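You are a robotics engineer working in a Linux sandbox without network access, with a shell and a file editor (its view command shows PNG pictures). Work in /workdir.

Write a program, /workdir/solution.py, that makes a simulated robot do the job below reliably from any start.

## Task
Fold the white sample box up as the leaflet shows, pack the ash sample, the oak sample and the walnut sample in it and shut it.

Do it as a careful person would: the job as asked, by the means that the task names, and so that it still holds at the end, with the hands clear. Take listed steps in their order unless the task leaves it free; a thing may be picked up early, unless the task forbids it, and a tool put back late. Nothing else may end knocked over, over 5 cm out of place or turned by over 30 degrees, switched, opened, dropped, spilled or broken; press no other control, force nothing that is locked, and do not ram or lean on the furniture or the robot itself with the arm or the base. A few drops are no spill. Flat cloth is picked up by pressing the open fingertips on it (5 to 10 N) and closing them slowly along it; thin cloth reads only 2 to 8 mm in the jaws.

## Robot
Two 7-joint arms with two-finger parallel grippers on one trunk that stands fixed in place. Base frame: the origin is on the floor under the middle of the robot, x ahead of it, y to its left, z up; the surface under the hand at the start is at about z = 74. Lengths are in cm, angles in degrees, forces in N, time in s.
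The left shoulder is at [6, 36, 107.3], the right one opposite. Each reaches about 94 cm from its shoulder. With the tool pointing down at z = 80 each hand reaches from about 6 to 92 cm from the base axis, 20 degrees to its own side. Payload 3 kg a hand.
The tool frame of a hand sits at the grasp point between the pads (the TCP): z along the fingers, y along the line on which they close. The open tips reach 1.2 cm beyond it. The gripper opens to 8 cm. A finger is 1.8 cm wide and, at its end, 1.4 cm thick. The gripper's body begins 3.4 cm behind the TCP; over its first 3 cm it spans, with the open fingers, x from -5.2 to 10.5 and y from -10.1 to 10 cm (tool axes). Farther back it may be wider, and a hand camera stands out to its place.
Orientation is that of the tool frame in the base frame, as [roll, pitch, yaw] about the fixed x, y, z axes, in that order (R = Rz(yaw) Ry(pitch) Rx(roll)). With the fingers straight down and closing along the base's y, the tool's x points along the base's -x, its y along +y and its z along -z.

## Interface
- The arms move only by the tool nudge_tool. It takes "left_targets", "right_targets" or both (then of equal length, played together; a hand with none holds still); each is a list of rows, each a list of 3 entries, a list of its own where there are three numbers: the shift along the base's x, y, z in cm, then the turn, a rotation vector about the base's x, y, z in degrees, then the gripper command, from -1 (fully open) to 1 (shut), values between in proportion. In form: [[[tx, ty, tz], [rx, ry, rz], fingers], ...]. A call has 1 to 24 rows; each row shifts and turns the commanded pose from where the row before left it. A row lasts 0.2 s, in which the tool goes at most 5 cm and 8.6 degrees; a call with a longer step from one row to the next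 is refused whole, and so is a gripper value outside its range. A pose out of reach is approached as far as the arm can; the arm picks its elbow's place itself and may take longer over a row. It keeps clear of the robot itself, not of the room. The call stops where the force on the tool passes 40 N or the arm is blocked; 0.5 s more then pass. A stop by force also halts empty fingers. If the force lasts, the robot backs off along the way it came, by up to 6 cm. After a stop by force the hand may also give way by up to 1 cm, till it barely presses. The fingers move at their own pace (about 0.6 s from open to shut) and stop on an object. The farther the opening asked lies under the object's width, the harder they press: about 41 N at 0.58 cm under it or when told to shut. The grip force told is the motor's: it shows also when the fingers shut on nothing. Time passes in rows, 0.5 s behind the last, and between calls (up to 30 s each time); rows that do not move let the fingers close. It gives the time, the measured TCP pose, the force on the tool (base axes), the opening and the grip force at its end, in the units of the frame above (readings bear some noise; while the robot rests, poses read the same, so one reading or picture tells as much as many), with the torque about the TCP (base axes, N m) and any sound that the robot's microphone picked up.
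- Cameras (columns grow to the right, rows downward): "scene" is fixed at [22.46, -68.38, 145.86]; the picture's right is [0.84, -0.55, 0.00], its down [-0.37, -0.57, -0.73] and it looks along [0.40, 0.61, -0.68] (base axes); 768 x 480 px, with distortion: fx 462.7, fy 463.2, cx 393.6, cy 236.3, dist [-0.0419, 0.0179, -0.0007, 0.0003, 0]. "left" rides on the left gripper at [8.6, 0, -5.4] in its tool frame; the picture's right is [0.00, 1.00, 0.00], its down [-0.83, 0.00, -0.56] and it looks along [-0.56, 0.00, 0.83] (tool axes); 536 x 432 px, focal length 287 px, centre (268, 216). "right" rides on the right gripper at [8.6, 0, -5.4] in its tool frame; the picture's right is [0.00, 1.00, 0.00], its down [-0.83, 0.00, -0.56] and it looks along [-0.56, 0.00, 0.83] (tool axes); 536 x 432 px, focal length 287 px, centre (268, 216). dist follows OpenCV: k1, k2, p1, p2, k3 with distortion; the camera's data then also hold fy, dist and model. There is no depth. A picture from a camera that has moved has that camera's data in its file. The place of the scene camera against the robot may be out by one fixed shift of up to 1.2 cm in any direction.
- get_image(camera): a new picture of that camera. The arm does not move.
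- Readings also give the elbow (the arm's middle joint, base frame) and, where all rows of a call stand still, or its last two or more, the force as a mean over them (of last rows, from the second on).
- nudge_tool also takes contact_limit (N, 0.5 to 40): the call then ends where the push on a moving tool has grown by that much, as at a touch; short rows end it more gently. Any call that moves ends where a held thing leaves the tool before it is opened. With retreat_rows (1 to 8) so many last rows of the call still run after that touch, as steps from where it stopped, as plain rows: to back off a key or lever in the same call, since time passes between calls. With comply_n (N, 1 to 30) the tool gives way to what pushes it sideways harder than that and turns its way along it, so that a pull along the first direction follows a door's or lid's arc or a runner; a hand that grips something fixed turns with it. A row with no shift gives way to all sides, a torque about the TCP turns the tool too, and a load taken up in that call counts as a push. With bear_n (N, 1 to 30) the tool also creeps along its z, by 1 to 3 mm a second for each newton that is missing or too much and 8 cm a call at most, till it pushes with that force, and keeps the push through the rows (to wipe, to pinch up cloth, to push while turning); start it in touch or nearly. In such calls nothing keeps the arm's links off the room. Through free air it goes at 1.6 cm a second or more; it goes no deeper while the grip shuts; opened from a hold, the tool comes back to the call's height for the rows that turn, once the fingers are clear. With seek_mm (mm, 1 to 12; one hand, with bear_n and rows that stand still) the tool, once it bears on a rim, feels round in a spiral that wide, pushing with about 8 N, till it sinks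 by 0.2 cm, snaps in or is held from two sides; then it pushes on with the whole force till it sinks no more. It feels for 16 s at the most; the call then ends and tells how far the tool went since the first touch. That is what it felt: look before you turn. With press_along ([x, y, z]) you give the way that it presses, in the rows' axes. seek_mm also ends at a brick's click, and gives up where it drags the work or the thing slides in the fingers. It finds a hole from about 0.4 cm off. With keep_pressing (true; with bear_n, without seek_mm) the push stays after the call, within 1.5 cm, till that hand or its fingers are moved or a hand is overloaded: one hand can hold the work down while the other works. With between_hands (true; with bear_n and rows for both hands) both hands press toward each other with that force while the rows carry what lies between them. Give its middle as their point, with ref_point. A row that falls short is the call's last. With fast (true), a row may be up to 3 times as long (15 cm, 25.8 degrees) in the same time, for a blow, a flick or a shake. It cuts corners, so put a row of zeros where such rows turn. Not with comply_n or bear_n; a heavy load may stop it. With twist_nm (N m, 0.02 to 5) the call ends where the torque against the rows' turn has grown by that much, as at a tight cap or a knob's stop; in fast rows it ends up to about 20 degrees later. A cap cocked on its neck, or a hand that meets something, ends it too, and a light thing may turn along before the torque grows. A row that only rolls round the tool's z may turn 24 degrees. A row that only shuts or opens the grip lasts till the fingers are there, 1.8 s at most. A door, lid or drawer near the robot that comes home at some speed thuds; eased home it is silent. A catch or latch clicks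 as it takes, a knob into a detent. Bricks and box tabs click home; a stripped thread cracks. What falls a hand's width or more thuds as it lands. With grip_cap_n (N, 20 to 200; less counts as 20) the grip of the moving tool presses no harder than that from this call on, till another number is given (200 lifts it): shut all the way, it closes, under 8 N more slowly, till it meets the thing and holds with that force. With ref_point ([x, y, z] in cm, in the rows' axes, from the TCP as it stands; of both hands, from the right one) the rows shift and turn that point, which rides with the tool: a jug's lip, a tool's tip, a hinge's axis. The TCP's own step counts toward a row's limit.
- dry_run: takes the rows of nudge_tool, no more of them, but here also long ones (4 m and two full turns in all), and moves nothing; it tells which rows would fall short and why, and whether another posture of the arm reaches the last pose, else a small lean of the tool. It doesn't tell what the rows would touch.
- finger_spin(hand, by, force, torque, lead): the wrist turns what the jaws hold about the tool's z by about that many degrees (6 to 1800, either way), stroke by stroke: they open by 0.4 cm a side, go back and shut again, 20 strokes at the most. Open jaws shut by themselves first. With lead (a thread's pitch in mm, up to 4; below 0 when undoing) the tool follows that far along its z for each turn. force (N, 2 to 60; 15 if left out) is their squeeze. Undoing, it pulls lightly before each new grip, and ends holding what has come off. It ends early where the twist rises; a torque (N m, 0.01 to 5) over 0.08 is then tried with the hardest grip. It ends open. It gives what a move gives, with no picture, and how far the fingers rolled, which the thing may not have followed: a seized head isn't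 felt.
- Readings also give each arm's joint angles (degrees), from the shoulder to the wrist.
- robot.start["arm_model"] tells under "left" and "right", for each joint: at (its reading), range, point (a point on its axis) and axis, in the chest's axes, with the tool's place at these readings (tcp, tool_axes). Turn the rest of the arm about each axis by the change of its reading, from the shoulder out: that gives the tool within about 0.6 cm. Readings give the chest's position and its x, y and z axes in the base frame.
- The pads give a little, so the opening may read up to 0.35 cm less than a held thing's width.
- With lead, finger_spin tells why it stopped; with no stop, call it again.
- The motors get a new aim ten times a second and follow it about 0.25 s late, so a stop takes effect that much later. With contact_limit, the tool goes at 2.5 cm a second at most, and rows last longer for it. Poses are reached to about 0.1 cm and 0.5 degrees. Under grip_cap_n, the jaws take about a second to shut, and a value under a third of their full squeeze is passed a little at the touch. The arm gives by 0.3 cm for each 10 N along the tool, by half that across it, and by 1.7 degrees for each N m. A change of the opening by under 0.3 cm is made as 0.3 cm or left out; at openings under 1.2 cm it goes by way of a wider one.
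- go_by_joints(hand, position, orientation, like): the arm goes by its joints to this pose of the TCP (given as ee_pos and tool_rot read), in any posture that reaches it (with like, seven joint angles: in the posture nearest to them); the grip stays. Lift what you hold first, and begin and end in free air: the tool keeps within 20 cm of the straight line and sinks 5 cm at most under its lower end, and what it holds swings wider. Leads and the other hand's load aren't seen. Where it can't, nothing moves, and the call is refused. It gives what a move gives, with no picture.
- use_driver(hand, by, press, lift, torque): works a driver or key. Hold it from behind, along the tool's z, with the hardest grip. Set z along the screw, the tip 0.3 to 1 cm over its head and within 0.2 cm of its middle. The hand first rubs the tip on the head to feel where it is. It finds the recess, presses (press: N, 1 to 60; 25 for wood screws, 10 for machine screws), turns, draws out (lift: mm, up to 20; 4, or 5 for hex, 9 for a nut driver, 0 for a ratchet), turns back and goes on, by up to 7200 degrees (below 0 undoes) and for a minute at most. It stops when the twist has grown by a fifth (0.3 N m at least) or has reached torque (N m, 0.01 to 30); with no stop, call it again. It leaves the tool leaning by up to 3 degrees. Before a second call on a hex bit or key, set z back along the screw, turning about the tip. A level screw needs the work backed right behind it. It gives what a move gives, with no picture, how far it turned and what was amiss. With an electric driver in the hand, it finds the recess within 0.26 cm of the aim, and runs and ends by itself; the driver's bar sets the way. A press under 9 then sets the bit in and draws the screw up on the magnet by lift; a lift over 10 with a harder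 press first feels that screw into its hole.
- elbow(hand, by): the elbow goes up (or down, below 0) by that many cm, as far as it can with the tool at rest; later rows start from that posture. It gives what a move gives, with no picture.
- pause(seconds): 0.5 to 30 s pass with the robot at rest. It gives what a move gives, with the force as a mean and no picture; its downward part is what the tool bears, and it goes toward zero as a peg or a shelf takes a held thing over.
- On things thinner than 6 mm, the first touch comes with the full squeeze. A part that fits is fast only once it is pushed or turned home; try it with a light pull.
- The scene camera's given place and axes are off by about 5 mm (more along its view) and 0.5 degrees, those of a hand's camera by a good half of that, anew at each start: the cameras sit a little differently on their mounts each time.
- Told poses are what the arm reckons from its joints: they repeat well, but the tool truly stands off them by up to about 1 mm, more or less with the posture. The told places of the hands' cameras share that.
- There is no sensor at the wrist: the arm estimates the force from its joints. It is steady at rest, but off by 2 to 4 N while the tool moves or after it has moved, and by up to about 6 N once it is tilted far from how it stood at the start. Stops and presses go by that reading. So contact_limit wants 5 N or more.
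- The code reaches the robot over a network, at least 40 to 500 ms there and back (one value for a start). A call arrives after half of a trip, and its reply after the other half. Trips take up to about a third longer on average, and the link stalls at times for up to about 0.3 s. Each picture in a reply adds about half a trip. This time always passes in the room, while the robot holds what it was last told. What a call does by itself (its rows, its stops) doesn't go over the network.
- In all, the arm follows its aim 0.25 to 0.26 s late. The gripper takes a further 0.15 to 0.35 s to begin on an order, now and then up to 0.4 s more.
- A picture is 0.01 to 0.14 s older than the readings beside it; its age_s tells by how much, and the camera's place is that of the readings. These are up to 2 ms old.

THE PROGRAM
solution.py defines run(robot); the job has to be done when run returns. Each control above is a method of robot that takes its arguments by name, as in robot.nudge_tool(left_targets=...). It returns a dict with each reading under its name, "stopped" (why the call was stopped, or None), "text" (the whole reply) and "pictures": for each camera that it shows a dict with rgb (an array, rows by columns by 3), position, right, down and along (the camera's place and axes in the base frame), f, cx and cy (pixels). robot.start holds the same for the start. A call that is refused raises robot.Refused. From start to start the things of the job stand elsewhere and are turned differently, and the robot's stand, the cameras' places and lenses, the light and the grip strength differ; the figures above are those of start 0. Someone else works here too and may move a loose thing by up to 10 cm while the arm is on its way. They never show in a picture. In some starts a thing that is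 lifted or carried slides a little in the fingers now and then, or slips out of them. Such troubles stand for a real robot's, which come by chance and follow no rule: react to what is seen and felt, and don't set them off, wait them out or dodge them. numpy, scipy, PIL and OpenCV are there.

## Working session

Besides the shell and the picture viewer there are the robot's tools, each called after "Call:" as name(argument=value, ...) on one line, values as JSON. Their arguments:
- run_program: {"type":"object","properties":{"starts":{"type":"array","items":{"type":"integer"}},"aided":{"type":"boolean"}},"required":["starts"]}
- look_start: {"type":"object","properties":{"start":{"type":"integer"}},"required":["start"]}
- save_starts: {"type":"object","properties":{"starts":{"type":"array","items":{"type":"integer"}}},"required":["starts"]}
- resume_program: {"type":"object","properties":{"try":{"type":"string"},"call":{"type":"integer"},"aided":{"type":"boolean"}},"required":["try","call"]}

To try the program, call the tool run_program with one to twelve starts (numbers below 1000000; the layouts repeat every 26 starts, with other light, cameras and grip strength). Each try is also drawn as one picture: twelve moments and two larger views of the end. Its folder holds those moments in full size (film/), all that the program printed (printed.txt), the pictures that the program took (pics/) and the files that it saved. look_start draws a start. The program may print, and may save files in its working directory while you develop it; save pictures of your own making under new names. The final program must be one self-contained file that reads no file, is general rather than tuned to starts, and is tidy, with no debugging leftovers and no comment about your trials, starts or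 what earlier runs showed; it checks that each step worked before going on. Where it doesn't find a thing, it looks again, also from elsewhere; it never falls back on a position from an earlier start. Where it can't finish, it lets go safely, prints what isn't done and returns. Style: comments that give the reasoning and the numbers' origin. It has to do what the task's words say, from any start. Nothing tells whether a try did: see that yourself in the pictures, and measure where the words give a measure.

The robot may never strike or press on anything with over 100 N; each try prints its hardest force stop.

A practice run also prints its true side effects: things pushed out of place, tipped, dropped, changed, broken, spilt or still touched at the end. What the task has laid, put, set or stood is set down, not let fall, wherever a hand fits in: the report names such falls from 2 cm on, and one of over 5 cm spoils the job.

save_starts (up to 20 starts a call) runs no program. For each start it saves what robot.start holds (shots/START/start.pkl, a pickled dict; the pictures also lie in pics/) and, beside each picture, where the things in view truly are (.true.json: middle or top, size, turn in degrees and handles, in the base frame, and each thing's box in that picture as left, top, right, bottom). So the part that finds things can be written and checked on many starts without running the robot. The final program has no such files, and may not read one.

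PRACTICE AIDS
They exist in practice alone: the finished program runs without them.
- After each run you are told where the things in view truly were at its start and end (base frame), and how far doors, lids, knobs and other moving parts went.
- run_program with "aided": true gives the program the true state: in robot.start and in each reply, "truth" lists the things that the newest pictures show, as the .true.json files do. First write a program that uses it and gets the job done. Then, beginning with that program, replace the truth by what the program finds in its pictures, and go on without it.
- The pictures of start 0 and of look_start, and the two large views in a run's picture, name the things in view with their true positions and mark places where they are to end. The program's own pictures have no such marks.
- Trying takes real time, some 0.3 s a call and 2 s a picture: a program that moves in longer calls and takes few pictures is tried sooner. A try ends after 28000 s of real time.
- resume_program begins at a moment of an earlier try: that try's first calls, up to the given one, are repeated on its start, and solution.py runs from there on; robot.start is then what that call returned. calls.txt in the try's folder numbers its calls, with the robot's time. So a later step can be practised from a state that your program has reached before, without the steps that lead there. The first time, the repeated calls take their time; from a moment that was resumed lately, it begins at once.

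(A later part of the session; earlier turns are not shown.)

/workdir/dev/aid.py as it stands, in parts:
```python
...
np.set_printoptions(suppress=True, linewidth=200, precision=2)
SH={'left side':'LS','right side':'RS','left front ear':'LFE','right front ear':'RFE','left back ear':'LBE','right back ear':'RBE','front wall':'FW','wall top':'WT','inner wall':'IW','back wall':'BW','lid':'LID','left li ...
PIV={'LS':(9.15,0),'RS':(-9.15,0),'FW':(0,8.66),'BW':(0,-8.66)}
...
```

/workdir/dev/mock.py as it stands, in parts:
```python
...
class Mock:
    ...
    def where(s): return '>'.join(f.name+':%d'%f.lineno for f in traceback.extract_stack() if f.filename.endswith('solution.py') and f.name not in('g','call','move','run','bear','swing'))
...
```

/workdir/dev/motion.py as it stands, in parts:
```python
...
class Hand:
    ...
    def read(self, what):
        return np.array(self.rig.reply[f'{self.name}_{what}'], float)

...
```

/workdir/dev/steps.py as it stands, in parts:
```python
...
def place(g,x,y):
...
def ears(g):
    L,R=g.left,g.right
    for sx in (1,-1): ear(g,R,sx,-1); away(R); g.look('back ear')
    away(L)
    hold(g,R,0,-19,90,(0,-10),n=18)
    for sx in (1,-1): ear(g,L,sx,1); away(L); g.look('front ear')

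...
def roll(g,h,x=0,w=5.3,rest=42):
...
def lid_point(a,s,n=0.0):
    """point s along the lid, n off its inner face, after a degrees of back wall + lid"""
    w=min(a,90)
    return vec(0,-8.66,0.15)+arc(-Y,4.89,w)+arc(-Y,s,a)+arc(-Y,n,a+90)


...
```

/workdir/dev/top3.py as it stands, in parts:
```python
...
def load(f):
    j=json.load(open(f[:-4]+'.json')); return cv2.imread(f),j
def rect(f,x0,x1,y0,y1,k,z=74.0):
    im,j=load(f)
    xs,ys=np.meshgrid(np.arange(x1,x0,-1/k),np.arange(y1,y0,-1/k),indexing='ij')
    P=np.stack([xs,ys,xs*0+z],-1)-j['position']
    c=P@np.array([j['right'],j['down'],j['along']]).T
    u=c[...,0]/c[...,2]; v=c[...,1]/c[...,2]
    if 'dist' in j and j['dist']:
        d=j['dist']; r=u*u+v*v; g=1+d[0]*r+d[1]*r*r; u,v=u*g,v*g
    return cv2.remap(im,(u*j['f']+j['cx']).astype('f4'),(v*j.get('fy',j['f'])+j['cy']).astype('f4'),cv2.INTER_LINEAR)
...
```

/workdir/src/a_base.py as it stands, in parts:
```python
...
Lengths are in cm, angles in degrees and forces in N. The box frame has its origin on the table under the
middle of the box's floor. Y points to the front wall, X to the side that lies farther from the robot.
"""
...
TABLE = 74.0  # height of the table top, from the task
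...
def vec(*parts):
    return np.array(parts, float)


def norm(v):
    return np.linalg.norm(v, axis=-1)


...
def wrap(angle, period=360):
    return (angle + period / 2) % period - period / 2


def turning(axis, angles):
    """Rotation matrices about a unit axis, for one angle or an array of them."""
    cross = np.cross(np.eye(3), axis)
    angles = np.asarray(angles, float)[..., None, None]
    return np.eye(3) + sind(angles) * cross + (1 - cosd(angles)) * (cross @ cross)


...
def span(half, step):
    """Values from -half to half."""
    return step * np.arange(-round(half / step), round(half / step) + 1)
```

```bash
cd /workdir/src && cat > b_model.py <<'E'


# ---------------------------------------------------------------------------------------------------------
# The things: the box as a tree of hinged panels, and a sample as a block
# ---------------------------------------------------------------------------------------------------------

CARD = 0.3  # thickness of the card; the creases turn about its middle


def both_sides(name, parent, outline):
    """A panel of the far side and its mirror image on the near side."""
    return {f'{side} {name}': (parent.format(side), [(sign * x, y) for x, y in outline])
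            for side, sign in (('far', 1), ('near', -1))}


# Each panel's parent and its outline on the flat blank, measured in pictures. An outline begins with the
# two ends of the panel's crease.
PANELS = {
    **both_sides('side', 'floor', [(9.15, -8.32), (9.15, 8.32), (14.1, 8.32), (14.1, -8.32)]),
    **both_sides('back ear', '{} side', [(9.45, -8.32), (13.9, -8.32), (13.9, -12.2), (12.9, -14.2), (9.45, -14.2)]),
    **both_sides('front ear', '{} side', [(9.45, 8.32), (13.9, 8.32), (13.9, 12.2), (12.9, 14.2), (9.45, 14.2)]),
    'front wall': ('floor', [(-9.3, 8.66), (9.3, 8.66), (9.3, 13.57), (-9.3, 13.57)]),
    'wall top': ('front wall', [(-9.3, 13.57), (9.3, 13.57), (8.95, 14.25), (-8.95, 14.25)]),
    'inner wall': ('wall top', [(-8.95, 14.25), (8.95, 14.25), (8.65, 18.85), (-8.65, 18.85)]),
    'back wall': ('floor', [(-9.3, -8.66), (9.3, -8.66), (9.3, -13.55), (-9.3, -13.55)]),
    'lid': ('back wall', [(-8.68, -13.55), (8.68, -13.55), (8.68, -29.85), (-8.68, -29.85)]),
    **both_sides('wing', 'lid', [(8.68, -29.3), (8.68, -14.4), (10.5, -14.9), (12.1, -16.6), (12.9, -18.9),
                                 (12.9, -27.8)]),
    'flap': ('lid', [(-8.3, -29.85), (8.3, -29.85), (7.15, -34.1), (-7.15, -34.1)]),
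}
FLOOR = [(9.15, 8.66), (9.15, -8.66), (-9.15, -8.66), (-9.15, 8.66)]


class Edge:
    """A straight edge of a flat, convex face, with marks along it to be compared with pictures."""

    def __init__(self, a, b, inside):
        self.middle, self.length = (a + b) / 2, norm(b - a)
        self.along = (b - a) / self.length
        inward = inside - a - self.along * ((inside - a) @ self.along)
        self.inward = inward / norm(inward)
        n = round(self.length)
        points = a + np.outer(np.arange(n) + 0.5, b - a) / max(n, 1)
        # A mark is a point on the edge and two helpers, just along the edge and just inside the face.
        self.marks = points[:, None] + 0.1 * np.array([0 * a, self.along, self.inward])


def edges(outline, z):
    corners = np.c_[outline, np.full(len(outline), z)]
    return [Edge(a, b, corners.mean(0)) for a, b in zip(corners, np.roll(corners, -1, 0))]


def carried(frame, marks):
    rotation, shift = frame
    return np.einsum('nij,mkj->nmki', rotation, marks, optimize=True) + shift[:, None, None]


class Thing:
    """A thing on the table. Its state is x, y, turn and then the angles of its creases, if it has any."""

    NAMES = ['x', 'y', 'turn']

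    def __init__(self, *state):
        self.state = np.zeros(len(self.NAMES))
        self.state[:len(state)] = state

    def __getitem__(self, name):
        return self.state[self.NAMES.index(name)]

    def __setitem__(self, name, value):
        self.state[self.NAMES.index(name)] = value

    @property
    def centre(self):
        return vec(self['x'], self['y'], TABLE)

    @property
    def axes(self):
        return turning(Z, self['turn'])

    def point(self, local):
        return self.centre + np.asarray(local, float) @ self.axes.T

    def local(self, point):
        return (point - self.centre) @ self.axes

    def copy(self):
        return type(self)(*self.state)

    def varied(self, shifts):
        """All the states that the given shifts of single values combine to."""
        grid = np.stack(np.meshgrid(*shifts.values()), -1).reshape(-1, len(shifts))
        states = np.tile(self.state, (len(grid), 1))
        states[:, [self.NAMES.index(name) for name in shifts]] += grid
        return states

    @staticmethod
    def frame(states):
        return turning(Z, states[:, 2]), np.c_[states[:, :2], np.full(len(states), TABLE)]


class Box(Thing):
    NAMES = Thing.NAMES + list(PANELS)
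    EDGES = {'floor': edges(FLOOR, CARD / 2), **{name: edges(PANELS[name][1], CARD / 2) for name in PANELS}}

    def frames(self, states):
        """For each panel, the rotations and shifts that carry it from the flat blank to its place."""
        frames = {'floor': self.frame(states)}
        for i, (name, (parent, _)) in enumerate(PANELS.items()):
            crease = self.EDGES[name][0]
            fold = turning(np.cross(crease.inward, Z), states[:, 3 + i])
            rotation, shift = frames[parent]
            frames[name] = rotation @ fold, shift + np.einsum('nij,nj->ni', rotation, crease.middle - fold @ crease.middle)
        return frames

    def shown_edges(self, panel):
        """A cut edge always shows; a crease only once it is well folded."""
        family = [name for name in PANELS if panel in (name, PANELS[name][0])]
        flat = [self.EDGES[name][0] for name in family if abs(self[name]) < 30]
        return [edge for edge in self.EDGES[panel] if all(norm(edge.middle - c.middle) > 0.6 for c in flat)]

    def marks(self, states, eye, panels=None):
        """Marks round the faces that the panels turn to the eye."""
        frames, marks = self.frames(states), [np.zeros((len(states), 0, 3, 3))]
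        for panel in panels or self.EDGES:
            shown = [edge.marks for edge in self.shown_edges(panel)]
            if shown:
                points = carried(frames[panel], np.concatenate(shown))
                normal = frames[panel][0][:, None, None, :, 2]
                side = np.sign(np.sum((eye - points[:, :1, :1]) * normal, -1, keepdims=True))
                marks.append(points + side * normal * CARD / 2)
        return np.concatenate(marks, 1)

    def hides(self, points, eye):
        """Which of the points lie behind a panel."""
        hidden = np.zeros(len(points), bool)
        for panel, (rotation, shift) in self.frames(self.state[None]).items():
            start, ends = (eye - shift[0]) @ rotation[0], (points - shift[0]) @ rotation[0]
            share = (start[2] - CARD / 2) / (start[2] - ends[:, 2] + 1e-9)
            hits = start + share[:, None] * (ends - start)
            inside = np.all([(hits - edge.middle) @ edge.inward > -0.1 for edge in self.EDGES[panel]], 0)
            hidden |= inside & (share > 0) & (share < 1) & (np.abs(ends[:, 2] - CARD / 2) > 0.6 * CARD)
        return hidden

    @staticmethod
    def contrast(step):
        """How much whiter a face is than what lies beside it: the table and the card's cut edges are brown.

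        From wood to card, the logarithm of blue over red rises by about 0.5. Half of that counts in full.
        """
        return step @ vec(-1, 0.35, 1) / 0.25


class Sample(Thing):
    SIZE = vec(11, 4, 1.7)
    EDGES = edges([(5.5, 2), (-5.5, 2), (-5.5, -2), (5.5, -2)], SIZE[2])

    def marks(self, states, eye, panels=None):
        return carried(self.frame(states), np.concatenate([edge.marks for edge in self.EDGES]))

    def hides(self, points, eye):
        return np.zeros(len(points), bool)

    @staticmethod
    def contrast(step):
        """Any change of colour counts: a sample may be lighter or darker than what it lies on."""
        return norm(step) / 0.3
E
cat > c_vision.py <<'E'


# ---------------------------------------------------------------------------------------------------------
# Vision: the models' outlines are laid over the hand cameras' pictures
# ---------------------------------------------------------------------------------------------------------

class View:
    """A picture of a hand camera. `mount` corrects the camera's told place: a shift and a turn in its axes."""

    CLEAR_ROWS = 288  # the hand's own fingers show below this row

    def __init__(self, picture, mount):
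        self.picture, self.mount = picture, mount
        rgb = cv2.GaussianBlur(np.asarray(picture['rgb'], np.float32), (0, 0), 0.7)
        self.colours = np.log(rgb + 8)  # differences of logarithms don't depend on light or colour cast
        self.told_axes = np.array([picture[axis] for axis in ('right', 'down', 'along')], float).T

    @property
    def eye(self):
        return self.picture['position'] + self.told_axes @ self.mount[:3]

    def project(self, points):
        """The points' pixels, and how many pixels a cm takes there."""
        axes = self.told_axes @ Rotation.from_rotvec(self.mount[3:], degrees=True).as_matrix()
        seen = (points - self.eye) @ axes
        scale = self.picture['f'] / np.maximum(seen[..., 2], 0.1)
        return seen[..., :2] * scale[..., None] + (self.picture['cx'], self.picture['cy']), scale

    def covers(self, pixels):
        return np.all((pixels > 3) & (pixels < (self.colours.shape[1] - 4, self.CLEAR_ROWS)), -1)

    def colour(self, pixels):
        """Colours at a two-dimensional array of pixels."""
        return cv2.remap(self.colours, pixels.astype(np.float32), None, cv2.INTER_LINEAR, borderMode=cv2.BORDER_REPLICATE)

    def crossings(self, marks):
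        """The marks' pixels, the direction across their edges into the face, and the scale."""
        pixels, scale = self.project(marks)
        along, inward = pixels[..., 1, :] - pixels[..., 0, :], pixels[..., 2, :] - pixels[..., 0, :]
        across = along[..., ::-1] * (1, -1) / (norm(along)[..., None] + 1e-9)
        return pixels[..., 0, :], across * np.sign(np.sum(across * inward, -1, keepdims=True)), scale[..., 0]

    def evidence(self, thing, marks, reach):
        """For each mark, from 1 where the thing's edge runs within `reach` cm of it to 0 where none does."""
        pixels, across, scale = self.crossings(marks)
        across = across * np.maximum(reach * scale, 1.5)[..., None]
        inner, outer = pixels + across, pixels - across
        contrast = thing.contrast(self.colour(inner) - self.colour(outer))
        return np.clip(contrast, -0.5, 1) * (self.covers(inner) & self.covers(outer))

    def in_sight(self, thing, panels=None):
        """The thing's marks as it stands, and which of them this picture should show."""
        marks = thing.marks(thing.state[None], self.eye, panels)[0]
        return marks, self.covers(self.project(marks[:, 0])[0]) & ~thing.hides(marks[:, 0], self.eye)

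    def matches(self, thing, reach):
        """The marks that have an edge within `reach` pixels, where that edge is, and the way across it."""
        marks, shown = self.in_sight(thing)
        pixels, across, scale = self.crossings(marks)
        offsets = span(reach + 1.5, 0.25)
        colours = self.colour(pixels[:, None] + offsets[:, None] * across[:, None])
        steps = thing.contrast(colours[:, 12:] - colours[:, :-12])  # over three pixels
        offsets = offsets[6:-6]
        best = np.argmax(steps * (1 - 0.5 * (offsets / reach) ** 2), 1)
        near = np.abs(offsets - offsets[best, None]) <= 2
        peak = np.max(steps * near, 1, keepdims=True)
        weights = near * np.maximum(steps - 0.7 * peak, 1e-9)
        found = pixels + across * (weights @ offsets / weights.sum(1))[:, None]
        good = np.flatnonzero(shown & (peak[:, 0] > 0.35))
        return good, found[good], across[good]


def scores(views, thing, states, reach, panels=None, every=1):
    """How well each of the states agrees with the views."""
    return np.concatenate([
        sum(view.evidence(thing, thing.marks(part, view.eye, panels)[:, ::every], reach).sum(1) for view in views)
        for part in np.array_split(states, len(states) // 1000 + 1)])


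def search(views, thing, shifts, reach, panels=None, every=1):
    """Sets the thing to the best of the states that the shifts lead to."""
    states = thing.varied(shifts)
    thing.state = states[np.argmax(scores(views, thing, states, reach, panels, every))]


def close_in(views, thing, start, panels=None):
    """Searches for the thing's place in ever finer steps; the first step is `start` cm."""
    lever = 20 if isinstance(thing, Box) else 5  # from the middle to the outermost edges
    for step in start / 2.0 ** np.arange(round(math.log2(start / 0.15)) + 1):
        shifts = {'x': span(2 * step, step), 'y': span(2 * step, step), 'turn': span(3, 1) * math.degrees(step / lever)}
        search(views, thing, shifts, step, panels)


def refine(views, thing, names, mounts=()):
    """Fits the named values of the state, and the cameras' mounts if given, to the edges nearest to the marks.

    Values that the pictures say little about stay where they are, within about 0.5 cm or 3 degrees, and
    the mounts within the 0.3 cm and 0.3 degrees that the task gives for them.
    """
    slots = [thing.NAMES.index(name) for name in names]
    start = np.concatenate([thing.state[slots], *mounts])
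    slack = np.r_[[0.5 if name in ('x', 'y') else 3 for name in names], np.full(6 * len(mounts), 0.3)]

    def apply(values):
        for i, mount in enumerate(mounts):
            mount[:] = values[len(slots) + 6 * i:][:6]
        state = thing.state.copy()
        state[slots] = values[:len(slots)]
        return state

    def misfit(values):
        state, parts = apply(values), [(values - start) / slack]
        for view, (good, found, across) in zip(views, matches):
            pixels = view.project(thing.marks(state[None], view.eye)[0, good, 0])[0]
            parts.append(np.sum((pixels - found) * across, 1) / 0.7)  # edges are found to about 0.7 pixels
        return np.concatenate(parts)

    values = start
    for reach in (7, 4, 3) if mounts else (4, 3):
        matches = [view.matches(thing, reach) for view in views]
        values = optimize.least_squares(misfit, values, loss='cauchy', x_scale=slack, max_nfev=8).x
        thing.state = apply(values)


def agreement(views, thing, panels=None):
    """The share of the edges in sight that the pictures bear out; 0 if less than 8 cm of them is in sight."""
    found = []
    for view in views:
        marks, shown = view.in_sight(thing, panels)
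        if shown.any():
            found.extend(view.evidence(thing, marks[None, shown], 0.2)[0] > 0.4)
    return np.mean(found) if len(found) >= 8 else 0.0


def find_blank(views):
    """Searches the table within the arms' reach for the flat blank, lying any way round."""
    box = Box(64, -10, 0)
    search(views, box, {'x': span(22, 2), 'y': span(28, 2), 'turn': span(180, 6)}, 2.0, every=5)
    close_in(views, box, 1.2)
    refine(views, box, Thing.NAMES)
    return box
E
cat > /workdir/dev/vt.py <<'E'
import sys,glob,json,pickle,time
import numpy as np,cv2
np.set_printoptions(suppress=True,linewidth=200,precision=2)
exec(''.join(open('/workdir/src/'+f).read() for f in ('a_base.py','b_model.py','c_vision.py')))
def start(s):
    st=pickle.load(open(f'/workdir/shots/{s}/start.pkl','rb')); T={}
    for f in glob.glob(f'/workdir/shots/{s}/pics/*.true.json'):
        for t in json.load(open(f))['things']: T[t['name']]=t
    return {c:View(st['pictures'][c],np.zeros(6)) for c in ('left','right')},T
def draw(view,things,k=1):
    im=cv2.resize(np.ascontiguousarray(np.asarray(view.picture['rgb'])[...,::-1]),None,fx=k,fy=k,interpolation=cv2.INTER_CUBIC)
    for t in things:
        marks,shown=view.in_sight(t); e=view.evidence(t,marks[None],0.2)[0]
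        for p,s,v in zip(view.project(marks[:,0])[0],shown,e):
            if s: cv2.circle(im,tuple(((p+.5)*k*16-8).astype(int).tolist()),20,(0,200,0) if v>0.4 else (0,0,255),-1,cv2.LINE_AA,4)
    return im
def sheet(ims,cols):
    ims=list(ims)
    while len(ims)%cols: ims.append(ims[0]*0)
    cv2.imwrite('/workdir/v/a.png',np.vstack([np.hstack(ims[i:i+cols]) for i in range(0,len(ims),cols)]))
E
cd /workdir && cat > /tmp/t.py <<'E'
exec(open('/workdir/dev/vt.py').read())
for s in range(26):
    V,T=start(s); t0=time.time(); views=list(V.values())
    b=find_blank(views); t=T['white sample box']
    print(s,b.state[:3]-[*t['centre'][:2],wrap(t['yaw']-180)],'%.2f %.2f'%(agreement(views[:1],b),agreement(views[1:],b)),'%.1fs'%(time.time()-t0))
E
timeout 570 python3 /tmp/t.py
```

```text
0 [ 0.21 -0.01 -0.89] 0.18 0.82 2.9s
1 [-0.09 -0.41 -0.24] 0.10 0.84 2.5s
2 [-0.45  0.47 -0.43] 0.70 0.61 2.4s
3 [0.32 0.13 0.74] 0.00 0.82 2.4s
4 [ 0.16 -0.23  0.52] 0.82 0.67 2.4s
5 [-0.2  -0.16 -0.04] 0.65 0.58 2.8s
6 [-0.77  0.05  0.01] 0.51 0.83 2.6s
7 [-0.25  0.09  0.27] 0.69 0.82 3.0s
8 [ 0.11  0.22 -0.04] 0.36 0.73 2.6s
9 [-0.36  0.15  0.42] 0.76 0.84 2.8s
10 [ 0.01  0.32 -0.41] 0.51 0.84 2.3s
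11 [-0.27  0.33 -0.27] 0.62 0.86 2.7s
12 [-0.01  0.01 -0.4 ] 0.37 0.90 2.3s
13 [-0.1   0.1  -0.02] 0.70 0.55 3.0s
14 [ 0.2   0.35 -0.2 ] 0.68 0.82 2.6s
15 [-0.36 -0.16  0.52] 0.60 0.78 2.8s
16 [ 0.13 -0.29  0.25] 0.05 0.86 2.3s
17 [-0.16  0.08 -0.09] 0.77 0.75 2.8s
18 [-0.15 -0.61  0.27] 0.28 0.76 2.4s
19 [-0.06  0.22  0.33] 0.74 0.65 2.8s
20 [-0.05  0.16  0.44] 0.49 0.86 2.7s
21 [ 0.11 -0.09 -0.45] 0.68 0.73 3.3s
22 [ 0.39 -0.15  0.26] 0.80 0.87 2.9s
23 [-0.39  0.11  0.08] 0.60 0.87 3.0s
24 [-0.29 -0.1  -0.6 ] 0.65 0.87 2.6s
25 [0.22 0.1  0.36] 0.77 0.84 3.0s
```

```bash
cd /workdir && cat > /tmp/t.py <<'E'
exec(open('/workdir/dev/vt.py').read())
res={}
b=Box(); labels=[(p,i,k) for p in b.EDGES for i,e in enumerate(b.EDGES[p]) if e in b.shown_edges(p) for k in range(len(e.marks))]
for s in range(26):
    V,T=start(s); t=T['white sample box']; b=Box(*t['centre'][:2],wrap(t['yaw']-180)); v=V['right']
    refine([v],b,[],[v.mount]); refine([v],b,[],[v.mount])
    good,found,across=v.matches(b,4); m=b.marks(b.state[None],v.eye)[0]
    # back-project to plane z=74.3
    ax=v.told_axes@Rotation.from_rotvec(v.mount[3:],degrees=True).as_matrix()
    d=np.c_[(found-[268,216])/v.picture['f'],np.ones(len(found))]@ax.T; P=v.eye+d*((74.3-v.eye[2])/d[:,2])[:,None]
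    r=-np.sum((P-m[good,0])*(m[good,2]-m[good,0])*10,1)
    for g,x in zip(good,r): res.setdefault(labels[g],[]).append(x)
    if s<6: print(s,v.mount,agreement([v],b))
for p in b.EDGES:
    for i,e in enumerate(b.EDGES[p]):
        ks=[l for l in labels if l[:2]==(p,i)]
        if ks: print('%-15s'%p,e.middle[:2],' '.join('%3d'%round(100*np.median(res[l])) if len(res.get(l,[]))>8 else '  .' for l in ks))
E
python3 /tmp/t.py
```

```text
0 [-0.05  0.05 -0.03  0.15  0.19 -0.87] 0.8385416666666666
1 [ 0.14  0.04  0.06 -0.05  0.33 -0.15] 0.8383233532934131
2 [-0.29  0.23  0.67 -0.32 -0.2  -0.31] 0.87248322147651
3 [ 0.12 -0.15 -0.15  0.26 -0.37  0.59] 0.8275862068965517
4 [-0.09 -0.07 -0.84  0.08  0.17  0.44] 0.8976377952755905
5 [ 0.02  0.02  0.61  0.31 -0.   -0.45] 0.8372093023255814
far side        [14.1  0. ]  -2   0   0   1   1   1   0   0   1   1   0   0   1   1   0   0   0
near side       [-14.1   0. ]   0   1   1   1   0   0   1   1   0   0   1   1   1   1   1   1   1
far back ear    [ 13.9  -10.26]   0   2   2   3
far back ear    [ 13.4 -13.2]  -1  -1
far back ear    [ 11.18 -14.2 ]   1   0  -3
far back ear    [  9.45 -11.26]  -6  -9  -9 -10  -7  -7
near back ear   [-13.9  -10.26]   3   2   2   2
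near back ear   [-13.4 -13.2]  -2  -3
near back ear   [-11.18 -14.2 ]  -4  -3  -4
near back ear   [ -9.45 -11.26]  -4  -6  -6  -6  -8  -9
far front ear   [13.9  10.26]   0   1   2   2
far front ear   [13.4 13.2]   0   0
far front ear   [11.18 14.2 ]   1   2   1
far front ear   [ 9.45 11.26]   0 -19 -16 -16   .  -9
near front ear  [-13.9   10.26]   2   2   1   1
near front ear  [-13.4  13.2]  -1  -2
near front ear  [-11.18  14.2 ]   0   1   0
near front ear  [-9.45 11.26]   1 -13 -13 -12 -13 -12
front wall      [ 9.3  11.12]   . -23   . -22   .
front wall      [-9.3  11.12]  -9  -7  -8  -8  -7
wall top        [ 9.12 13.91] -35
wall top        [-9.12 13.91] -20
inner wall      [ 8.8  16.55]  -5  -3  -1  -1  -1
inner wall      [ 0.   18.85]  -1   0  29  29  29   0  -1  -2  -2  -2  -2  -1  28  28  28  -2  -2
inner wall      [-8.8  16.55]   0   0   0   0   0
back wall       [  9.3  -11.11] -38 -35 -32 -33 -33
back wall       [ -9.3  -11.11] -17 -15 -16 -16 -16
far wing        [  9.59 -14.65]   9  -3
far wing        [ 11.3  -15.75] -17 -27
far wing        [ 12.5  -17.75] -26  -8
far wing        [ 12.9  -23.35]  -3  -3  -4  -3  -3  -3  -3  -3  -3
far wing        [ 10.79 -28.55]   0   4   7  10
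near wing       [ -9.59 -14.65]  17   3
near wing       [-11.3  -15.75] -13 -24
near wing       [-12.5  -17.75] -21  -5
near wing       [-12.9  -23.35]  -3  -3  -3  -3  -2  -2  -2  -3  -3
near wing       [-10.79 -28.55]  -6  -1   2   6
flap            [  7.73 -31.98]   1   1  -1  -3
flap            [  0.  -34.1]   2   2   2   2   1   0   1   0   0   0   0  -1  -1  -1
flap            [ -7.73 -31.98]  -2   0   3   5
```

```bash
cd /workdir/src && python3 - <<'E'
s=open('b_model.py').read()
s=s.replace("[(8.68, -29.3), (8.68, -14.4), (10.5, -14.9), (12.1, -16.6), (12.9, -18.9),\n                                 (12.9, -27.8)]","[(8.68, -29.4), (8.68, -14.25), (10.4, -15.05), (11.8, -16.75), (12.87, -18.9),\n                                 (12.87, -27.75)]")
s=s.replace("[(-9.3, 8.66), (9.3, 8.66), (9.3, 13.57), (-9.3, 13.57)]","[(-9.15, 8.66), (9.15, 8.66), (9.15, 13.57), (-9.15, 13.57)]")
s=s.replace("[(-9.3, 13.57), (9.3, 13.57), (8.95, 14.25), (-8.95, 14.25)]","[(-8.95, 13.57), (8.95, 13.57), (8.95, 14.25), (-8.95, 14.25)]")
s=s.replace("[(-9.3, -8.66), (9.3, -8.66), (9.3, -13.55), (-9.3, -13.55)]","[(-9.15, -8.66), (9.15, -8.66), (9.15, -13.55), (-9.15, -13.55)]")
open('b_model.py','w').write(s)
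E
cat >> c_vision.py <<'E'


def face_colours(view, sample):
    """Colours at a grid of points on a sample's top, clear of its edges."""
    grid = [(x, y, Sample.SIZE[2]) for x in span(4.5, 0.5) for y in span(1, 0.5)]
    return view.colour(view.project(sample.point(grid))[0][None])[0]


def samples_in(view, middle, half):
    """The samples in a view that lie within `half` cm, in x and y, of `middle`."""
    states = Sample(*middle[:2]).varied({'x': span(half[0], 0.8), 'y': span(half[1], 0.8), 'turn': np.arange(0, 180, 10)})
    states = states[view.covers(view.project(Thing.frame(states)[1])[0])]
    rating, found = scores([view], Sample(), states, 0.6, every=2), []
    for _ in range(12):
        if not np.any(rating > 8):
            break
        sample = Sample(*states[np.argmax(rating)])
        rating[norm(states[:, :2] - sample.state[:2]) < 2.5] = 0
        close_in([view], sample, 0.3)
        refine([view], sample, Thing.NAMES)
        colours = face_colours(view, sample)
        wood, label = np.percentile(colours[:, 2] - colours[:, 0], (25, 88))
        sample.fit, sample.label, sample.wood, sample.shade = agreement([view], sample), label, wood, np.median(colours[:, 1])
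        found.append(sample)
    return found
E
cd /workdir; cat > /tmp/t.py <<'E'
exec(open('/workdir/dev/vt.py').read())
for s in range(int(sys.argv[1]),26,2):
    V,T=start(s); t0=time.time(); v=V['left']
    F=samples_in(v,(68,15),(30,35)); out=[]
    tr={n[0]:T[n+' sample'] for n in ('ash','oak','walnut') if n+' sample' in T}
    seen={n:v.covers(v.project(Sample(*t['centre'][:2],t['yaw']).marks(np.array([[*t['centre'][:2],t['yaw']]]),None)[0,:,0])[0]).mean() for n,t in tr.items()}
    bad=[]
    for f in F:
        m=[n for n,t in tr.items() if norm(f.state[:2]-t['centre'][:2])<1.5 and abs(wrap(f['turn']-t['yaw'],180))<6]
        d='%.2f/%.2f/%.2f'%(f.fit,f.label-f.wood,f.wood)
        if m and m[0] in seen: out.append('%s %s e%.1f'%(m[0],d,norm(f.state[:2]-tr[m[0]]['centre'][:2]))); seen.pop(m[0],0)
        elif not m and f.fit>0.6: bad.append(d+'@%d,%d'%tuple(f.state[:2]))
    print(s,' | '.join(out),'MISS',{k:round(x,1) for k,x in seen.items()},'FALSE',*bad,'%.1fs'%(time.time()-t0))
E
(OMP_NUM_THREADS=1 python3 /tmp/t.py 0 >/tmp/o0 & OMP_NUM_THREADS=1 python3 /tmp/t.py 1 >/tmp/o1; wait); cat /tmp/o0 /tmp/o1 | sed 's/np.float64//g'
```

```text
0 o 1.00/0.46/-0.63 e0.5 | a 1.00/0.17/-0.35 e0.5 MISS {'w': (0.0)} FALSE 0.73/0.04/-0.67@50,18 0.67/0.18/-0.37@54,19 0.67/0.04/-0.68@50,16 0.67/0.03/-0.66@50,20 0.67/0.11/-0.70@66,16 0.5s
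2 o 1.00/0.42/-0.47 e0.6 | a 1.00/0.13/-0.19 e0.5 MISS {'w': (0.3)} FALSE 0.63/0.15/-0.31@51,22 0.5s
4 o 1.00/0.46/-0.59 e0.3 | a 1.00/0.16/-0.27 e0.3 | w 0.87/0.45/-0.59 e1.2 MISS {} FALSE 0.67/0.41/-0.61@60,22 0.79/0.01/-0.11@55,4 0.5s
6 o 1.00/0.48/-0.59 e0.3 | a 1.00/0.19/-0.30 e0.3 MISS {'w': (0.2)} FALSE 0.63/0.50/-0.62@63,6 0.5s
8 a 1.00/0.12/-0.20 e0.3 MISS {'o': (0.7), 'w': (0.5)} FALSE 0.74/0.47/-0.55@60,8 0.80/0.46/-0.55@58,9 0.63/0.45/-0.55@66,9 0.63/0.12/-0.21@67,22 0.89/0.44/-0.51@82,18 0.4s
10 w 0.97/0.49/-0.58 e0.7 | o 1.00/0.42/-0.50 e0.6 MISS {'a': (0.0)} FALSE 0.87/0.48/-0.57@68,22 0.67/0.37/-0.51@58,29 0.4s
12 a 1.00/0.16/-0.19 e0.5 MISS {'o': (0.2), 'w': (0.0)} FALSE 0.70/0.53/-0.90@49,39 0.63/0.39/-0.56@50,41 0.4s
14 o 1.00/0.51/-0.61 e0.4 | a 1.00/0.14/-0.21 e0.3 MISS {'w': (0.0)} FALSE 0.63/0.03/-0.61@47,0 0.63/0.50/-0.60@48,5 0.63/0.06/-0.24@62,13 0.5s
16 o 1.00/0.41/-0.47 e0.6 | a 0.96/0.13/-0.20 e0.4 | w 0.77/0.40/-0.45 e0.5 MISS {} FALSE 0.80/0.40/-0.48@72,15 0.77/0.39/-0.45@74,29 0.5s
18 a 1.00/0.13/-0.11 e0.8 | o 1.00/0.38/-0.37 e0.7 MISS {'w': (0.0)} FALSE 0.73/0.46/-0.43@65,25 0.67/0.04/-0.45@65,26 0.67/0.31/-0.41@61,19 0.5s
20 a 1.00/0.12/-0.14 e0.4 | o 1.00/0.41/-0.41 e0.5 MISS {'w': (0.0)} FALSE 0.67/0.32/-0.43@58,11 0.4s
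22 a 1.00/0.21/-0.38 e0.4 | w 0.97/0.53/-0.65 e0.4 MISS {'o': (0.0)} FALSE 0.5s
24 a 1.00/0.17/-0.23 e0.2 | o 1.00/0.46/-0.55 e0.3 MISS {'w': (0.2)} FALSE 0.70/0.31/-0.52@67,0 0.63/0.42/-0.55@53,8 0.6s
1 o 1.00/0.50/-0.58 e0.1 | a 1.00/0.14/-0.20 e0.1 MISS {'w': (0.0)} FALSE 0.5s
3 o 0.93/0.42/-0.48 e0.7 | a 0.97/0.15/-0.21 e0.7 | w 0.87/0.42/-0.47 e1.0 MISS {} FALSE 0.63/0.46/-0.51@61,15 0.87/0.43/-0.48@73,13 0.4s
5 a 1.00/0.22/-0.32 e0.4 | w 0.97/0.52/-0.60 e0.5 MISS {'o': (0.2)} FALSE 0.80/0.51/-0.59@65,14 0.5s
7 a 1.00/0.15/-0.15 e0.4 | o 1.00/0.38/-0.38 e0.4 MISS {'w': (1.0)} FALSE 0.90/0.44/-0.45@80,1 0.63/0.03/-0.46@65,9 0.73/0.45/-0.46@79,1 0.63/0.04/-0.46@65,10 0.5s
9 o 1.00/0.51/-0.60 e0.2 | w 0.83/0.48/-0.55 e1.1 | a 0.84/0.19/-0.28 e0.9 MISS {} FALSE 0.4s
11 o 1.00/0.38/-0.52 e0.3 | w 1.00/0.50/-0.61 e0.3 MISS {'a': (0.5)} FALSE 0.67/0.03/-0.62@71,17 0.61/0.05/-0.66@79,-4 0.70/0.38/-0.53@60,24 0.4s
13 a 1.00/0.18/-0.29 e0.4 | o 0.96/0.50/-0.63 e0.2 MISS {'w': (0.3)} FALSE 0.67/0.08/-0.30@57,20 0.5s
15 a 1.00/0.17/-0.25 e0.1 | o 1.00/0.47/-0.55 e0.2 MISS {'w': (0.0)} FALSE 0.63/0.01/-0.07@76,6 0.4s
17 a 1.00/0.15/-0.28 e0.1 | o 1.00/0.45/-0.55 e0.1 MISS {'w': (0.4)} FALSE 0.73/0.14/-0.30@58,5 0.6s
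19 a 1.00/0.14/-0.17 e0.1 | o 1.00/0.34/-0.36 e0.3 MISS {'w': (0.5)} FALSE 0.77/0.34/-0.36@62,28 0.63/0.11/-0.26@57,5 0.5s
21 a 1.00/0.16/-0.29 e0.5 | o 1.00/0.46/-0.59 e0.5 MISS {'w': (0.0)} FALSE 0.70/0.56/-0.69@68,17 0.63/0.04/-0.73@67,6 0.5s
23 a 1.00/0.14/-0.19 e0.1 | w 0.93/0.39/-0.46 e0.1 MISS {'o': (0.6)} FALSE 0.77/0.11/-0.52@50,4 0.70/0.33/-0.58@73,10 0.67/0.06/-0.58@70,10 0.5s
25 a 1.00/0.24/-0.35 e0.4 | o 1.00/0.54/-0.64 e0.3 MISS {'w': (0.1)} FALSE 0.5s
```

```bash
cd /workdir/src && python3 - <<'E'
s=open('b_model.py').read()
s=s.replace("""        return carried(self.frame(states), np.concatenate([edge.marks for edge in self.EDGES]))
""","""        \"\"\"Marks round the top, and again round the whole outline, which runs along the foot of the sides in sight.\"\"\"
        top = carried(self.frame(states), np.concatenate([edge.marks for edge in self.EDGES]))
        facing = np.sum((eye - top[:, :, :1]) * (top[:, :, :1] - top[:, :, 2:]), -1, keepdims=True) > 0
        return np.concatenate([top, top - facing * Z * self.SIZE[2]], 1)

    def gap(self, points):
        \"\"\"How far points are from the sample, seen from above.\"\"\"
        return norm(np.maximum(np.abs(self.local(points)) - self.SIZE / 2, 0)[..., :2])

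    @property
    def rim(self):
        return self.point([edge.middle + edge.along * edge.length * k for edge in self.EDGES for k in span(0.5, 0.1)])
""")
open('b_model.py','w').write(s)
s=open('c_vision.py').read()
s=s[:s.index('def face_colours')]+'''def samples_in(view, middle, half):
    """The samples that a view shows whole within `half` cm, in x and y, of `middle`."""
    states = Sample(*middle[:2]).varied({'x': span(half[0], 0.8), 'y': span(half[1], 0.8), 'turn': np.arange(0, 180, 10)})
    states = states[view.covers(view.project(Thing.frame(states)[1])[0])]
    if not len(states):
        return []
    rating, found = scores([view], Sample(), states, 0.6, every=3), []
    for _ in range(15):
        sample = Sample(*states[np.argmax(rating)])
        rating[norm(states[:, :2] - sample.state[:2]) < 2] = -np.inf
        close_in([view], sample, 0.6)
        refine([view], sample, Thing.NAMES)
        face = sample.point([(x, y, Sample.SIZE[2]) for x in span(4.5, 0.5) for y in span(1, 0.5)])
        colours = view.colour(view.project(face)[0][None])[0]
        # The white label covers about a quarter of the top; even on the pale ash it is bluer by 0.12.
        wood, label = np.percentile(colours[:, 2] - colours[:, 0], (25, 88))
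        sample.fit, sample.shade = agreement([view], sample), np.median(colours[:, 1])
        sample.label, sample.wood = label, wood
        if sample.fit > 0.6 and label - wood > 0.08 and view.covers(view.project(sample.rim)[0]).all():
            found.append(sample)
    return distinct(found)


def distinct(samples):
    """Of finds that overlap, only the one that fits best."""
    kept = []
    for sample in sorted(samples, key=lambda sample: -sample.fit):
        spine = sample.point(np.outer(span(4, 1), X))
        if all(other.gap(spine).min() > 0.5 for other in kept):
            kept.append(sample)
    return kept
'''
open('c_vision.py','w').write(s)
E
cd /workdir; sed -i "s/v.covers(v.project(Sample.*mean() for n,t in tr.items()}/v.covers(v.project(Sample(*t['centre'][:2],t['yaw']).rim)[0]).mean() for n,t in tr.items()}/; s/{k:round(x,1) for k,x in seen.items()}/[k for k,x in seen.items() if x==1]/; s/'%.2f\/%.2f\/%.2f'%(f.fit,f.label-f.wood,f.wood)/'%.2f'%(f.fit)/" /tmp/t.py
(OMP_NUM_THREADS=1 python3 /tmp/t.py 0 >/tmp/o0 & OMP_NUM_THREADS=1 python3 /tmp/t.py 1 >/tmp/o1; wait); cat /tmp/o0 /tmp/o1 | sed 's/np.float64//g'
```

```text
0 a 1.00 e0.4 | o 0.98 e0.5 MISS [] FALSE 0.9s
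2 a 1.00 e0.5 | o 0.97 e0.6 MISS [] FALSE 1.0s
4 o 1.00 e0.3 | a 1.00 e0.3 | w 0.87 e1.3 MISS [] FALSE 0.9s
6 a 1.00 e0.2 | o 1.00 e0.3 MISS [] FALSE 0.9s
8 a 0.88 e0.3 MISS [] FALSE 0.65@66,9 0.7s
10 w 0.97 e0.7 | o 0.97 e0.6 MISS [] FALSE 0.8s
12 a 1.00 e0.5 MISS [] FALSE 0.62@49,39 0.7s
14 o 0.97 e0.4 | a 0.95 e0.3 MISS [] FALSE 0.65@44,4 0.8s
16 o 1.00 e0.6 | w 0.83 e0.5 MISS [] FALSE 0.70@58,12 0.8s
18 a 0.98 e0.8 | o 0.97 e0.7 MISS [] FALSE 0.9s
20 o 1.00 e0.5 | a 1.00 e0.4 MISS [] FALSE 0.8s
22 a 1.00 e0.4 | w 0.95 e0.4 MISS [] FALSE 0.8s
24 o 1.00 e0.3 | a 1.00 e0.3 MISS [] FALSE 1.0s
1 a 1.00 e0.1 | o 0.95 e0.2 MISS [] FALSE 0.9s
3 w 1.00 e1.2 | a 0.95 e0.7 | o 0.85 e0.7 MISS [] FALSE 0.8s
5 a 1.00 e0.4 | w 1.00 e0.5 MISS [] FALSE 0.9s
7 a 1.00 e0.3 | o 1.00 e0.4 | w 1.00 e0.5 MISS [] FALSE 1.0s
9 w 1.00 e0.2 | o 0.82 e0.3 MISS [] FALSE 0.7s
11 w 1.00 e0.3 | o 0.93 e0.2 MISS [] FALSE 0.8s
13 a 1.00 e0.2 | o 0.73 e1.1 MISS [] FALSE 0.8s
15 a 1.00 e0.1 | o 0.87 e0.2 MISS [] FALSE 0.7s
17 a 1.00 e0.1 | o 0.92 e0.1 MISS [] FALSE 0.9s
19 o 1.00 e0.3 | a 0.95 e0.1 MISS [] FALSE 0.9s
21 o 0.97 e0.5 | a 0.95 e0.6 MISS [] FALSE 0.8s
23 a 0.98 e0.1 | w 0.95 e0.1 MISS [] FALSE 0.8s
25 a 1.00 e0.4 | o 0.92 e0.3 MISS [] FALSE 0.9s
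```

```bash
cd /workdir; cat > /tmp/t2.py <<'E'
exec(open('/workdir/dev/vt.py').read())
ims=[]
for s in (3,4,9,13,16,8):
    V,T=start(s); v=V['left']
    F=samples_in(v,(68,15),(30,35)); ims.append(draw(v,F,2)[:580,:640])
sheet(ims,3)
E
python3 /tmp/t2.py
```

```text
(no output)
```

View /workdir/v/a.png

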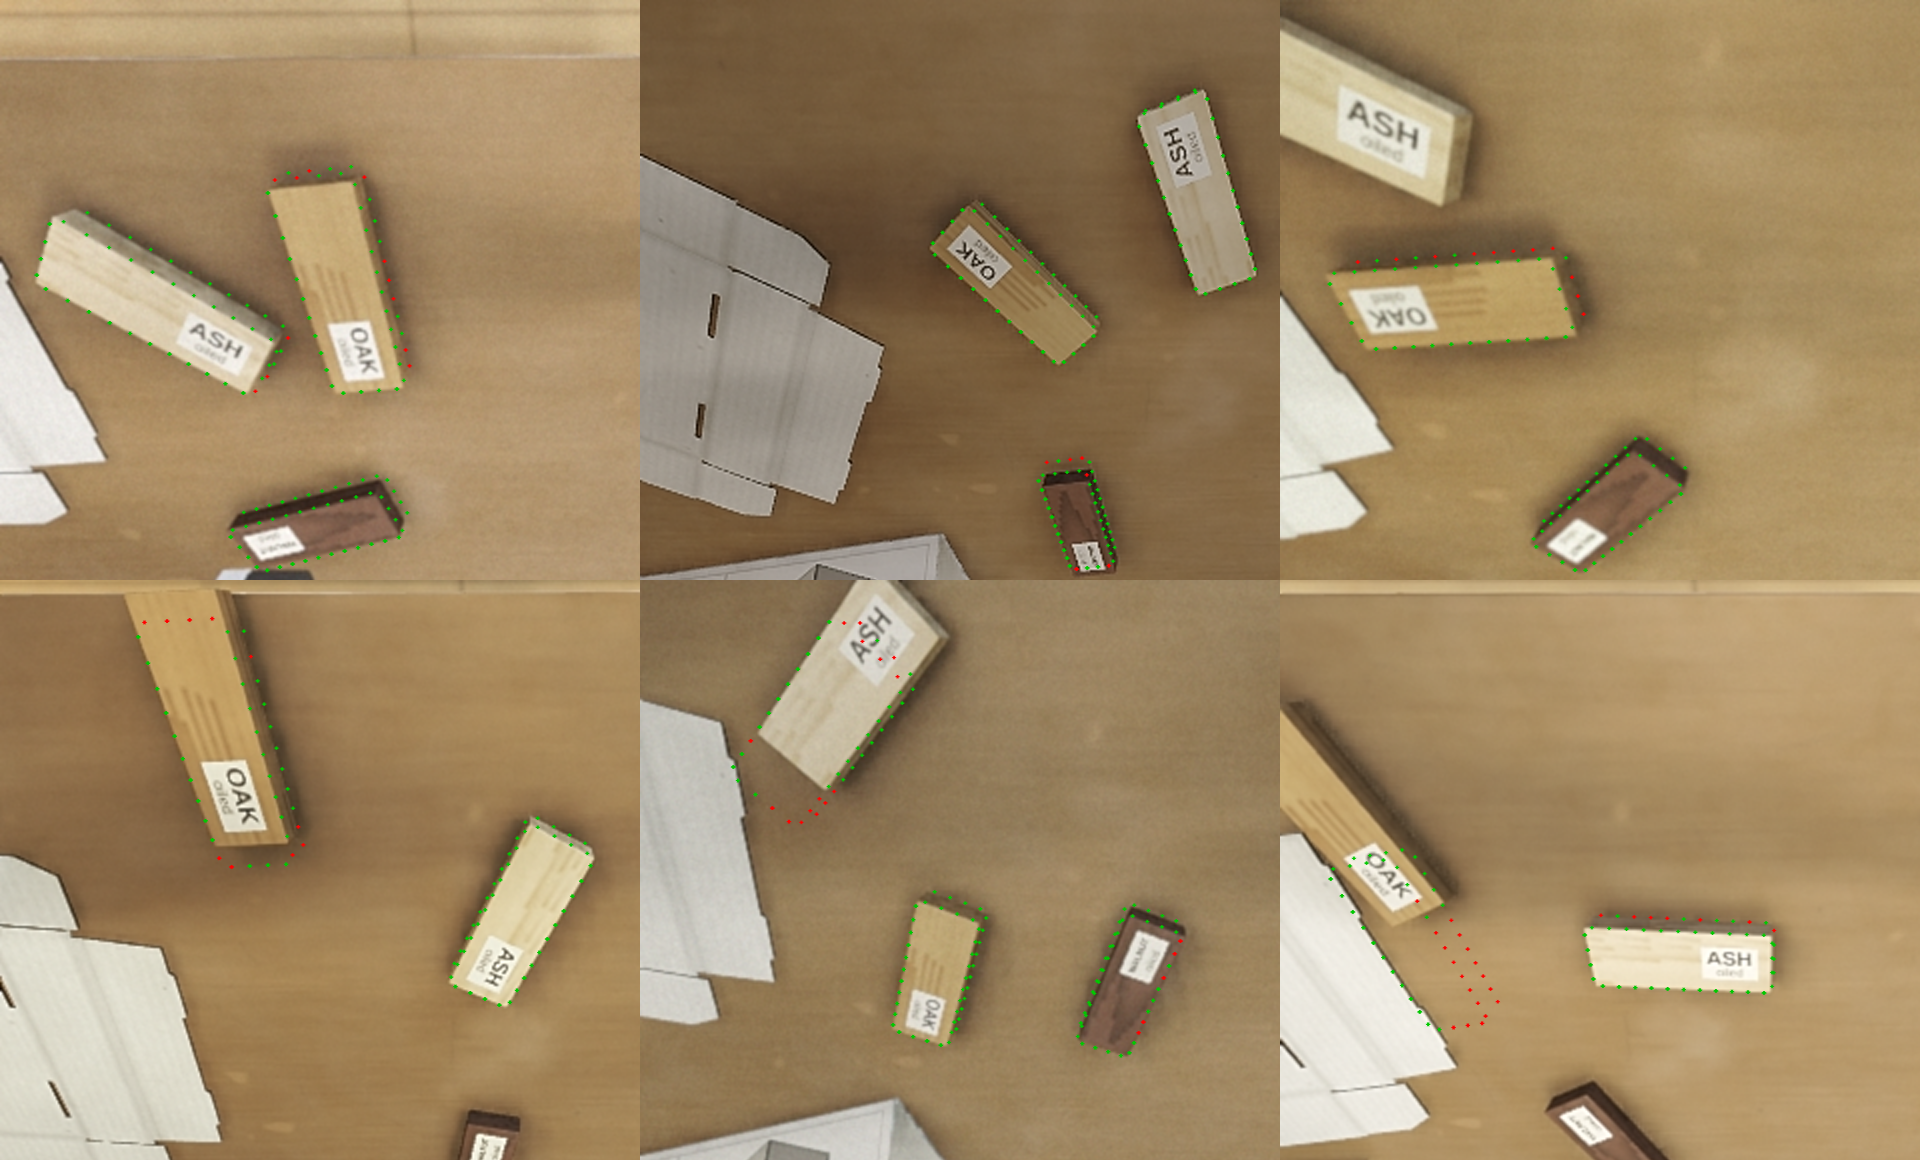

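```bash
cd /workdir/src && sed -i 's/sample.fit > 0.6 and/sample.fit > 0.77 and/; /sample.label, sample.wood = label, wood/d' c_vision.py && cd .. && cat > /tmp/t2.py <<'E'
exec(open('/workdir/dev/vt.py').read())
def prof(view,box):
    xs=np.arange(30,62,0.1); ys=np.arange(-55,33,1.0)
    P=np.stack(np.meshgrid(xs,ys,[TABLE],indexing='ij'),-1)[:,:,0]
    px=view.project(P)[0]; c=view.colour(px)
    ok=view.covers(px)&~box.hides(P.reshape(-1,3)-Z*0.1,view.eye).reshape(P.shape[:2])
    ok=ndimage.minimum_filter(ok,(25,3))|False
    ok=ok&view.covers(px)
    step=np.where((ok[4:]&ok[:-4])[...,None],c[4:]-c[:-4],np.nan)
    n=(ok[4:]&ok[:-4]).sum(1)
    import warnings
    with warnings.catch_warnings():
        warnings.simplefilter('ignore'); m=norm(np.nanmedian(step,1))
    return xs[2:-2],np.where(n>12,m,0)
for s in range(26):
    V,T=start(s); t=T['white sample box']; b=Box(*t['centre'][:2],wrap(t['yaw']-180)); o=''
    for v in V.values():
        xs,m=prof(v,b)
        pk=[i for i in range(len(m)) if m[i]>0.025 and m[i]==m[max(i-8,0):i+9].max()]
        o+=' | eye %.0f: '%v.eye[0]+' '.join('%.1f(%.2f)'%(xs[i],m[i]) for i in pk[::-1][:4])
    print(s,o)
E
python3 /tmp/t2.py
```

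```text
0  | eye 47: 58.3(0.07) 55.2(0.07) 52.1(0.04) 48.8(0.40) | eye 41: 58.7(0.03) 55.9(0.03) 52.3(0.03) 51.4(0.03)
1  | eye 39: 56.6(0.05) 54.2(0.04) 52.7(0.03) 51.1(0.05) | eye 39: 54.9(0.04) 51.0(0.03) 50.1(0.03) 45.5(0.04)
2  | eye 38: 55.7(0.03) 43.3(0.51) 40.9(0.11) 38.5(0.21) | eye 48: 
3  | eye 48: 60.9(0.04) 59.6(0.03) 56.1(0.03) 54.5(0.04) | eye 40: 48.8(0.44) 43.1(0.12) 41.5(0.11)
4  | eye 46: 61.7(0.06) 59.6(0.05) 53.8(0.04) 52.5(0.05) | eye 56: 61.5(0.03)
5  | eye 45:  | eye 49: 51.0(0.03)
6  | eye 48: 61.7(0.06) 55.2(0.04) | eye 45: 51.0(0.03)
7  | eye 54: 61.7(0.03) 58.4(0.04) 53.7(0.10) | eye 41: 58.7(0.04) 52.9(0.18) 49.7(0.04) 44.9(0.19)
8  | eye 50: 61.6(0.03) 57.6(0.03) 56.2(0.04) 55.3(0.04) | eye 45: 52.0(0.03) 50.5(0.04) 48.9(0.50) 46.3(0.25)
9  | eye 53: 60.4(0.05) 56.7(0.03) | eye 43: 60.9(0.03) 50.4(0.03) 49.5(0.03) 44.0(0.28)
10  | eye 39: 61.5(0.07) 60.0(0.04) 58.9(0.04) 56.8(0.15) | eye 39: 59.8(0.04)
11  | eye 48: 61.3(0.03) 58.0(0.03) 55.9(0.05) 53.6(0.03) | eye 50: 61.2(0.03) 59.5(0.05)
12  | eye 37: 60.9(0.06) 54.6(0.27) 53.3(0.31) 42.4(0.07) | eye 49: 60.3(0.03) 53.7(0.54) 50.9(0.08) 49.5(0.22)
13  | eye 45: 59.4(0.04) 57.9(0.04) 53.8(0.03) 52.6(0.03) | eye 45: 53.0(0.04) 51.9(0.03)
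14  | eye 41: 59.3(0.04) 53.6(0.03) 51.8(0.03) 48.7(0.03) | eye 43: 47.7(0.04) 46.5(0.03) 44.3(0.60)
15  | eye 51: 60.3(0.10) 57.5(0.04) 53.8(0.03) | eye 42: 52.3(0.03) 48.5(0.48) 44.2(0.18) 42.5(0.15)
16  | eye 53: 60.4(0.03) 57.2(0.03) 54.0(0.03) | eye 53: 
17  | eye 46: 52.5(0.03) 48.9(0.31) 46.9(0.08) 45.6(0.13) | eye 38: 49.0(0.38) 41.9(0.09) 40.2(0.16)
18  | eye 41: 61.1(0.51) 58.2(0.05) 52.7(0.41) 51.3(0.03) | eye 42: 53.3(0.44) 51.6(0.03) 46.7(0.08) 44.6(0.18)
19  | eye 46: 50.4(0.03) 48.9(0.37) 46.9(0.13) | eye 50: 52.8(0.03) 51.4(0.03)
20  | eye 43: 61.4(0.03) 48.4(0.51) 43.5(0.21) | eye 39: 55.5(0.05) 52.8(0.03) 48.3(0.61) 45.4(0.04)
21  | eye 41: 60.2(0.03) 53.2(0.03) 48.8(0.55) 44.5(0.10) | eye 45: 60.2(0.05) 55.8(0.03) 52.8(0.05) 51.1(0.03)
22  | eye 52: 57.5(0.03) 56.4(0.03) 53.7(0.23) | eye 52: 54.2(0.30)
23  | eye 44: 58.4(0.04) 51.8(0.03) 48.6(0.43) 46.1(0.12) | eye 52: 
24  | eye 41: 56.8(0.05) 50.1(0.03) 44.3(0.24) 42.9(0.06) | eye 51: 
25  | eye 41: 56.9(0.03) 51.6(0.03) 48.5(0.03) 47.5(0.03) | eye 45: 51.8(0.05) 50.6(0.03) 47.9(0.03) 46.8(0.03)
```

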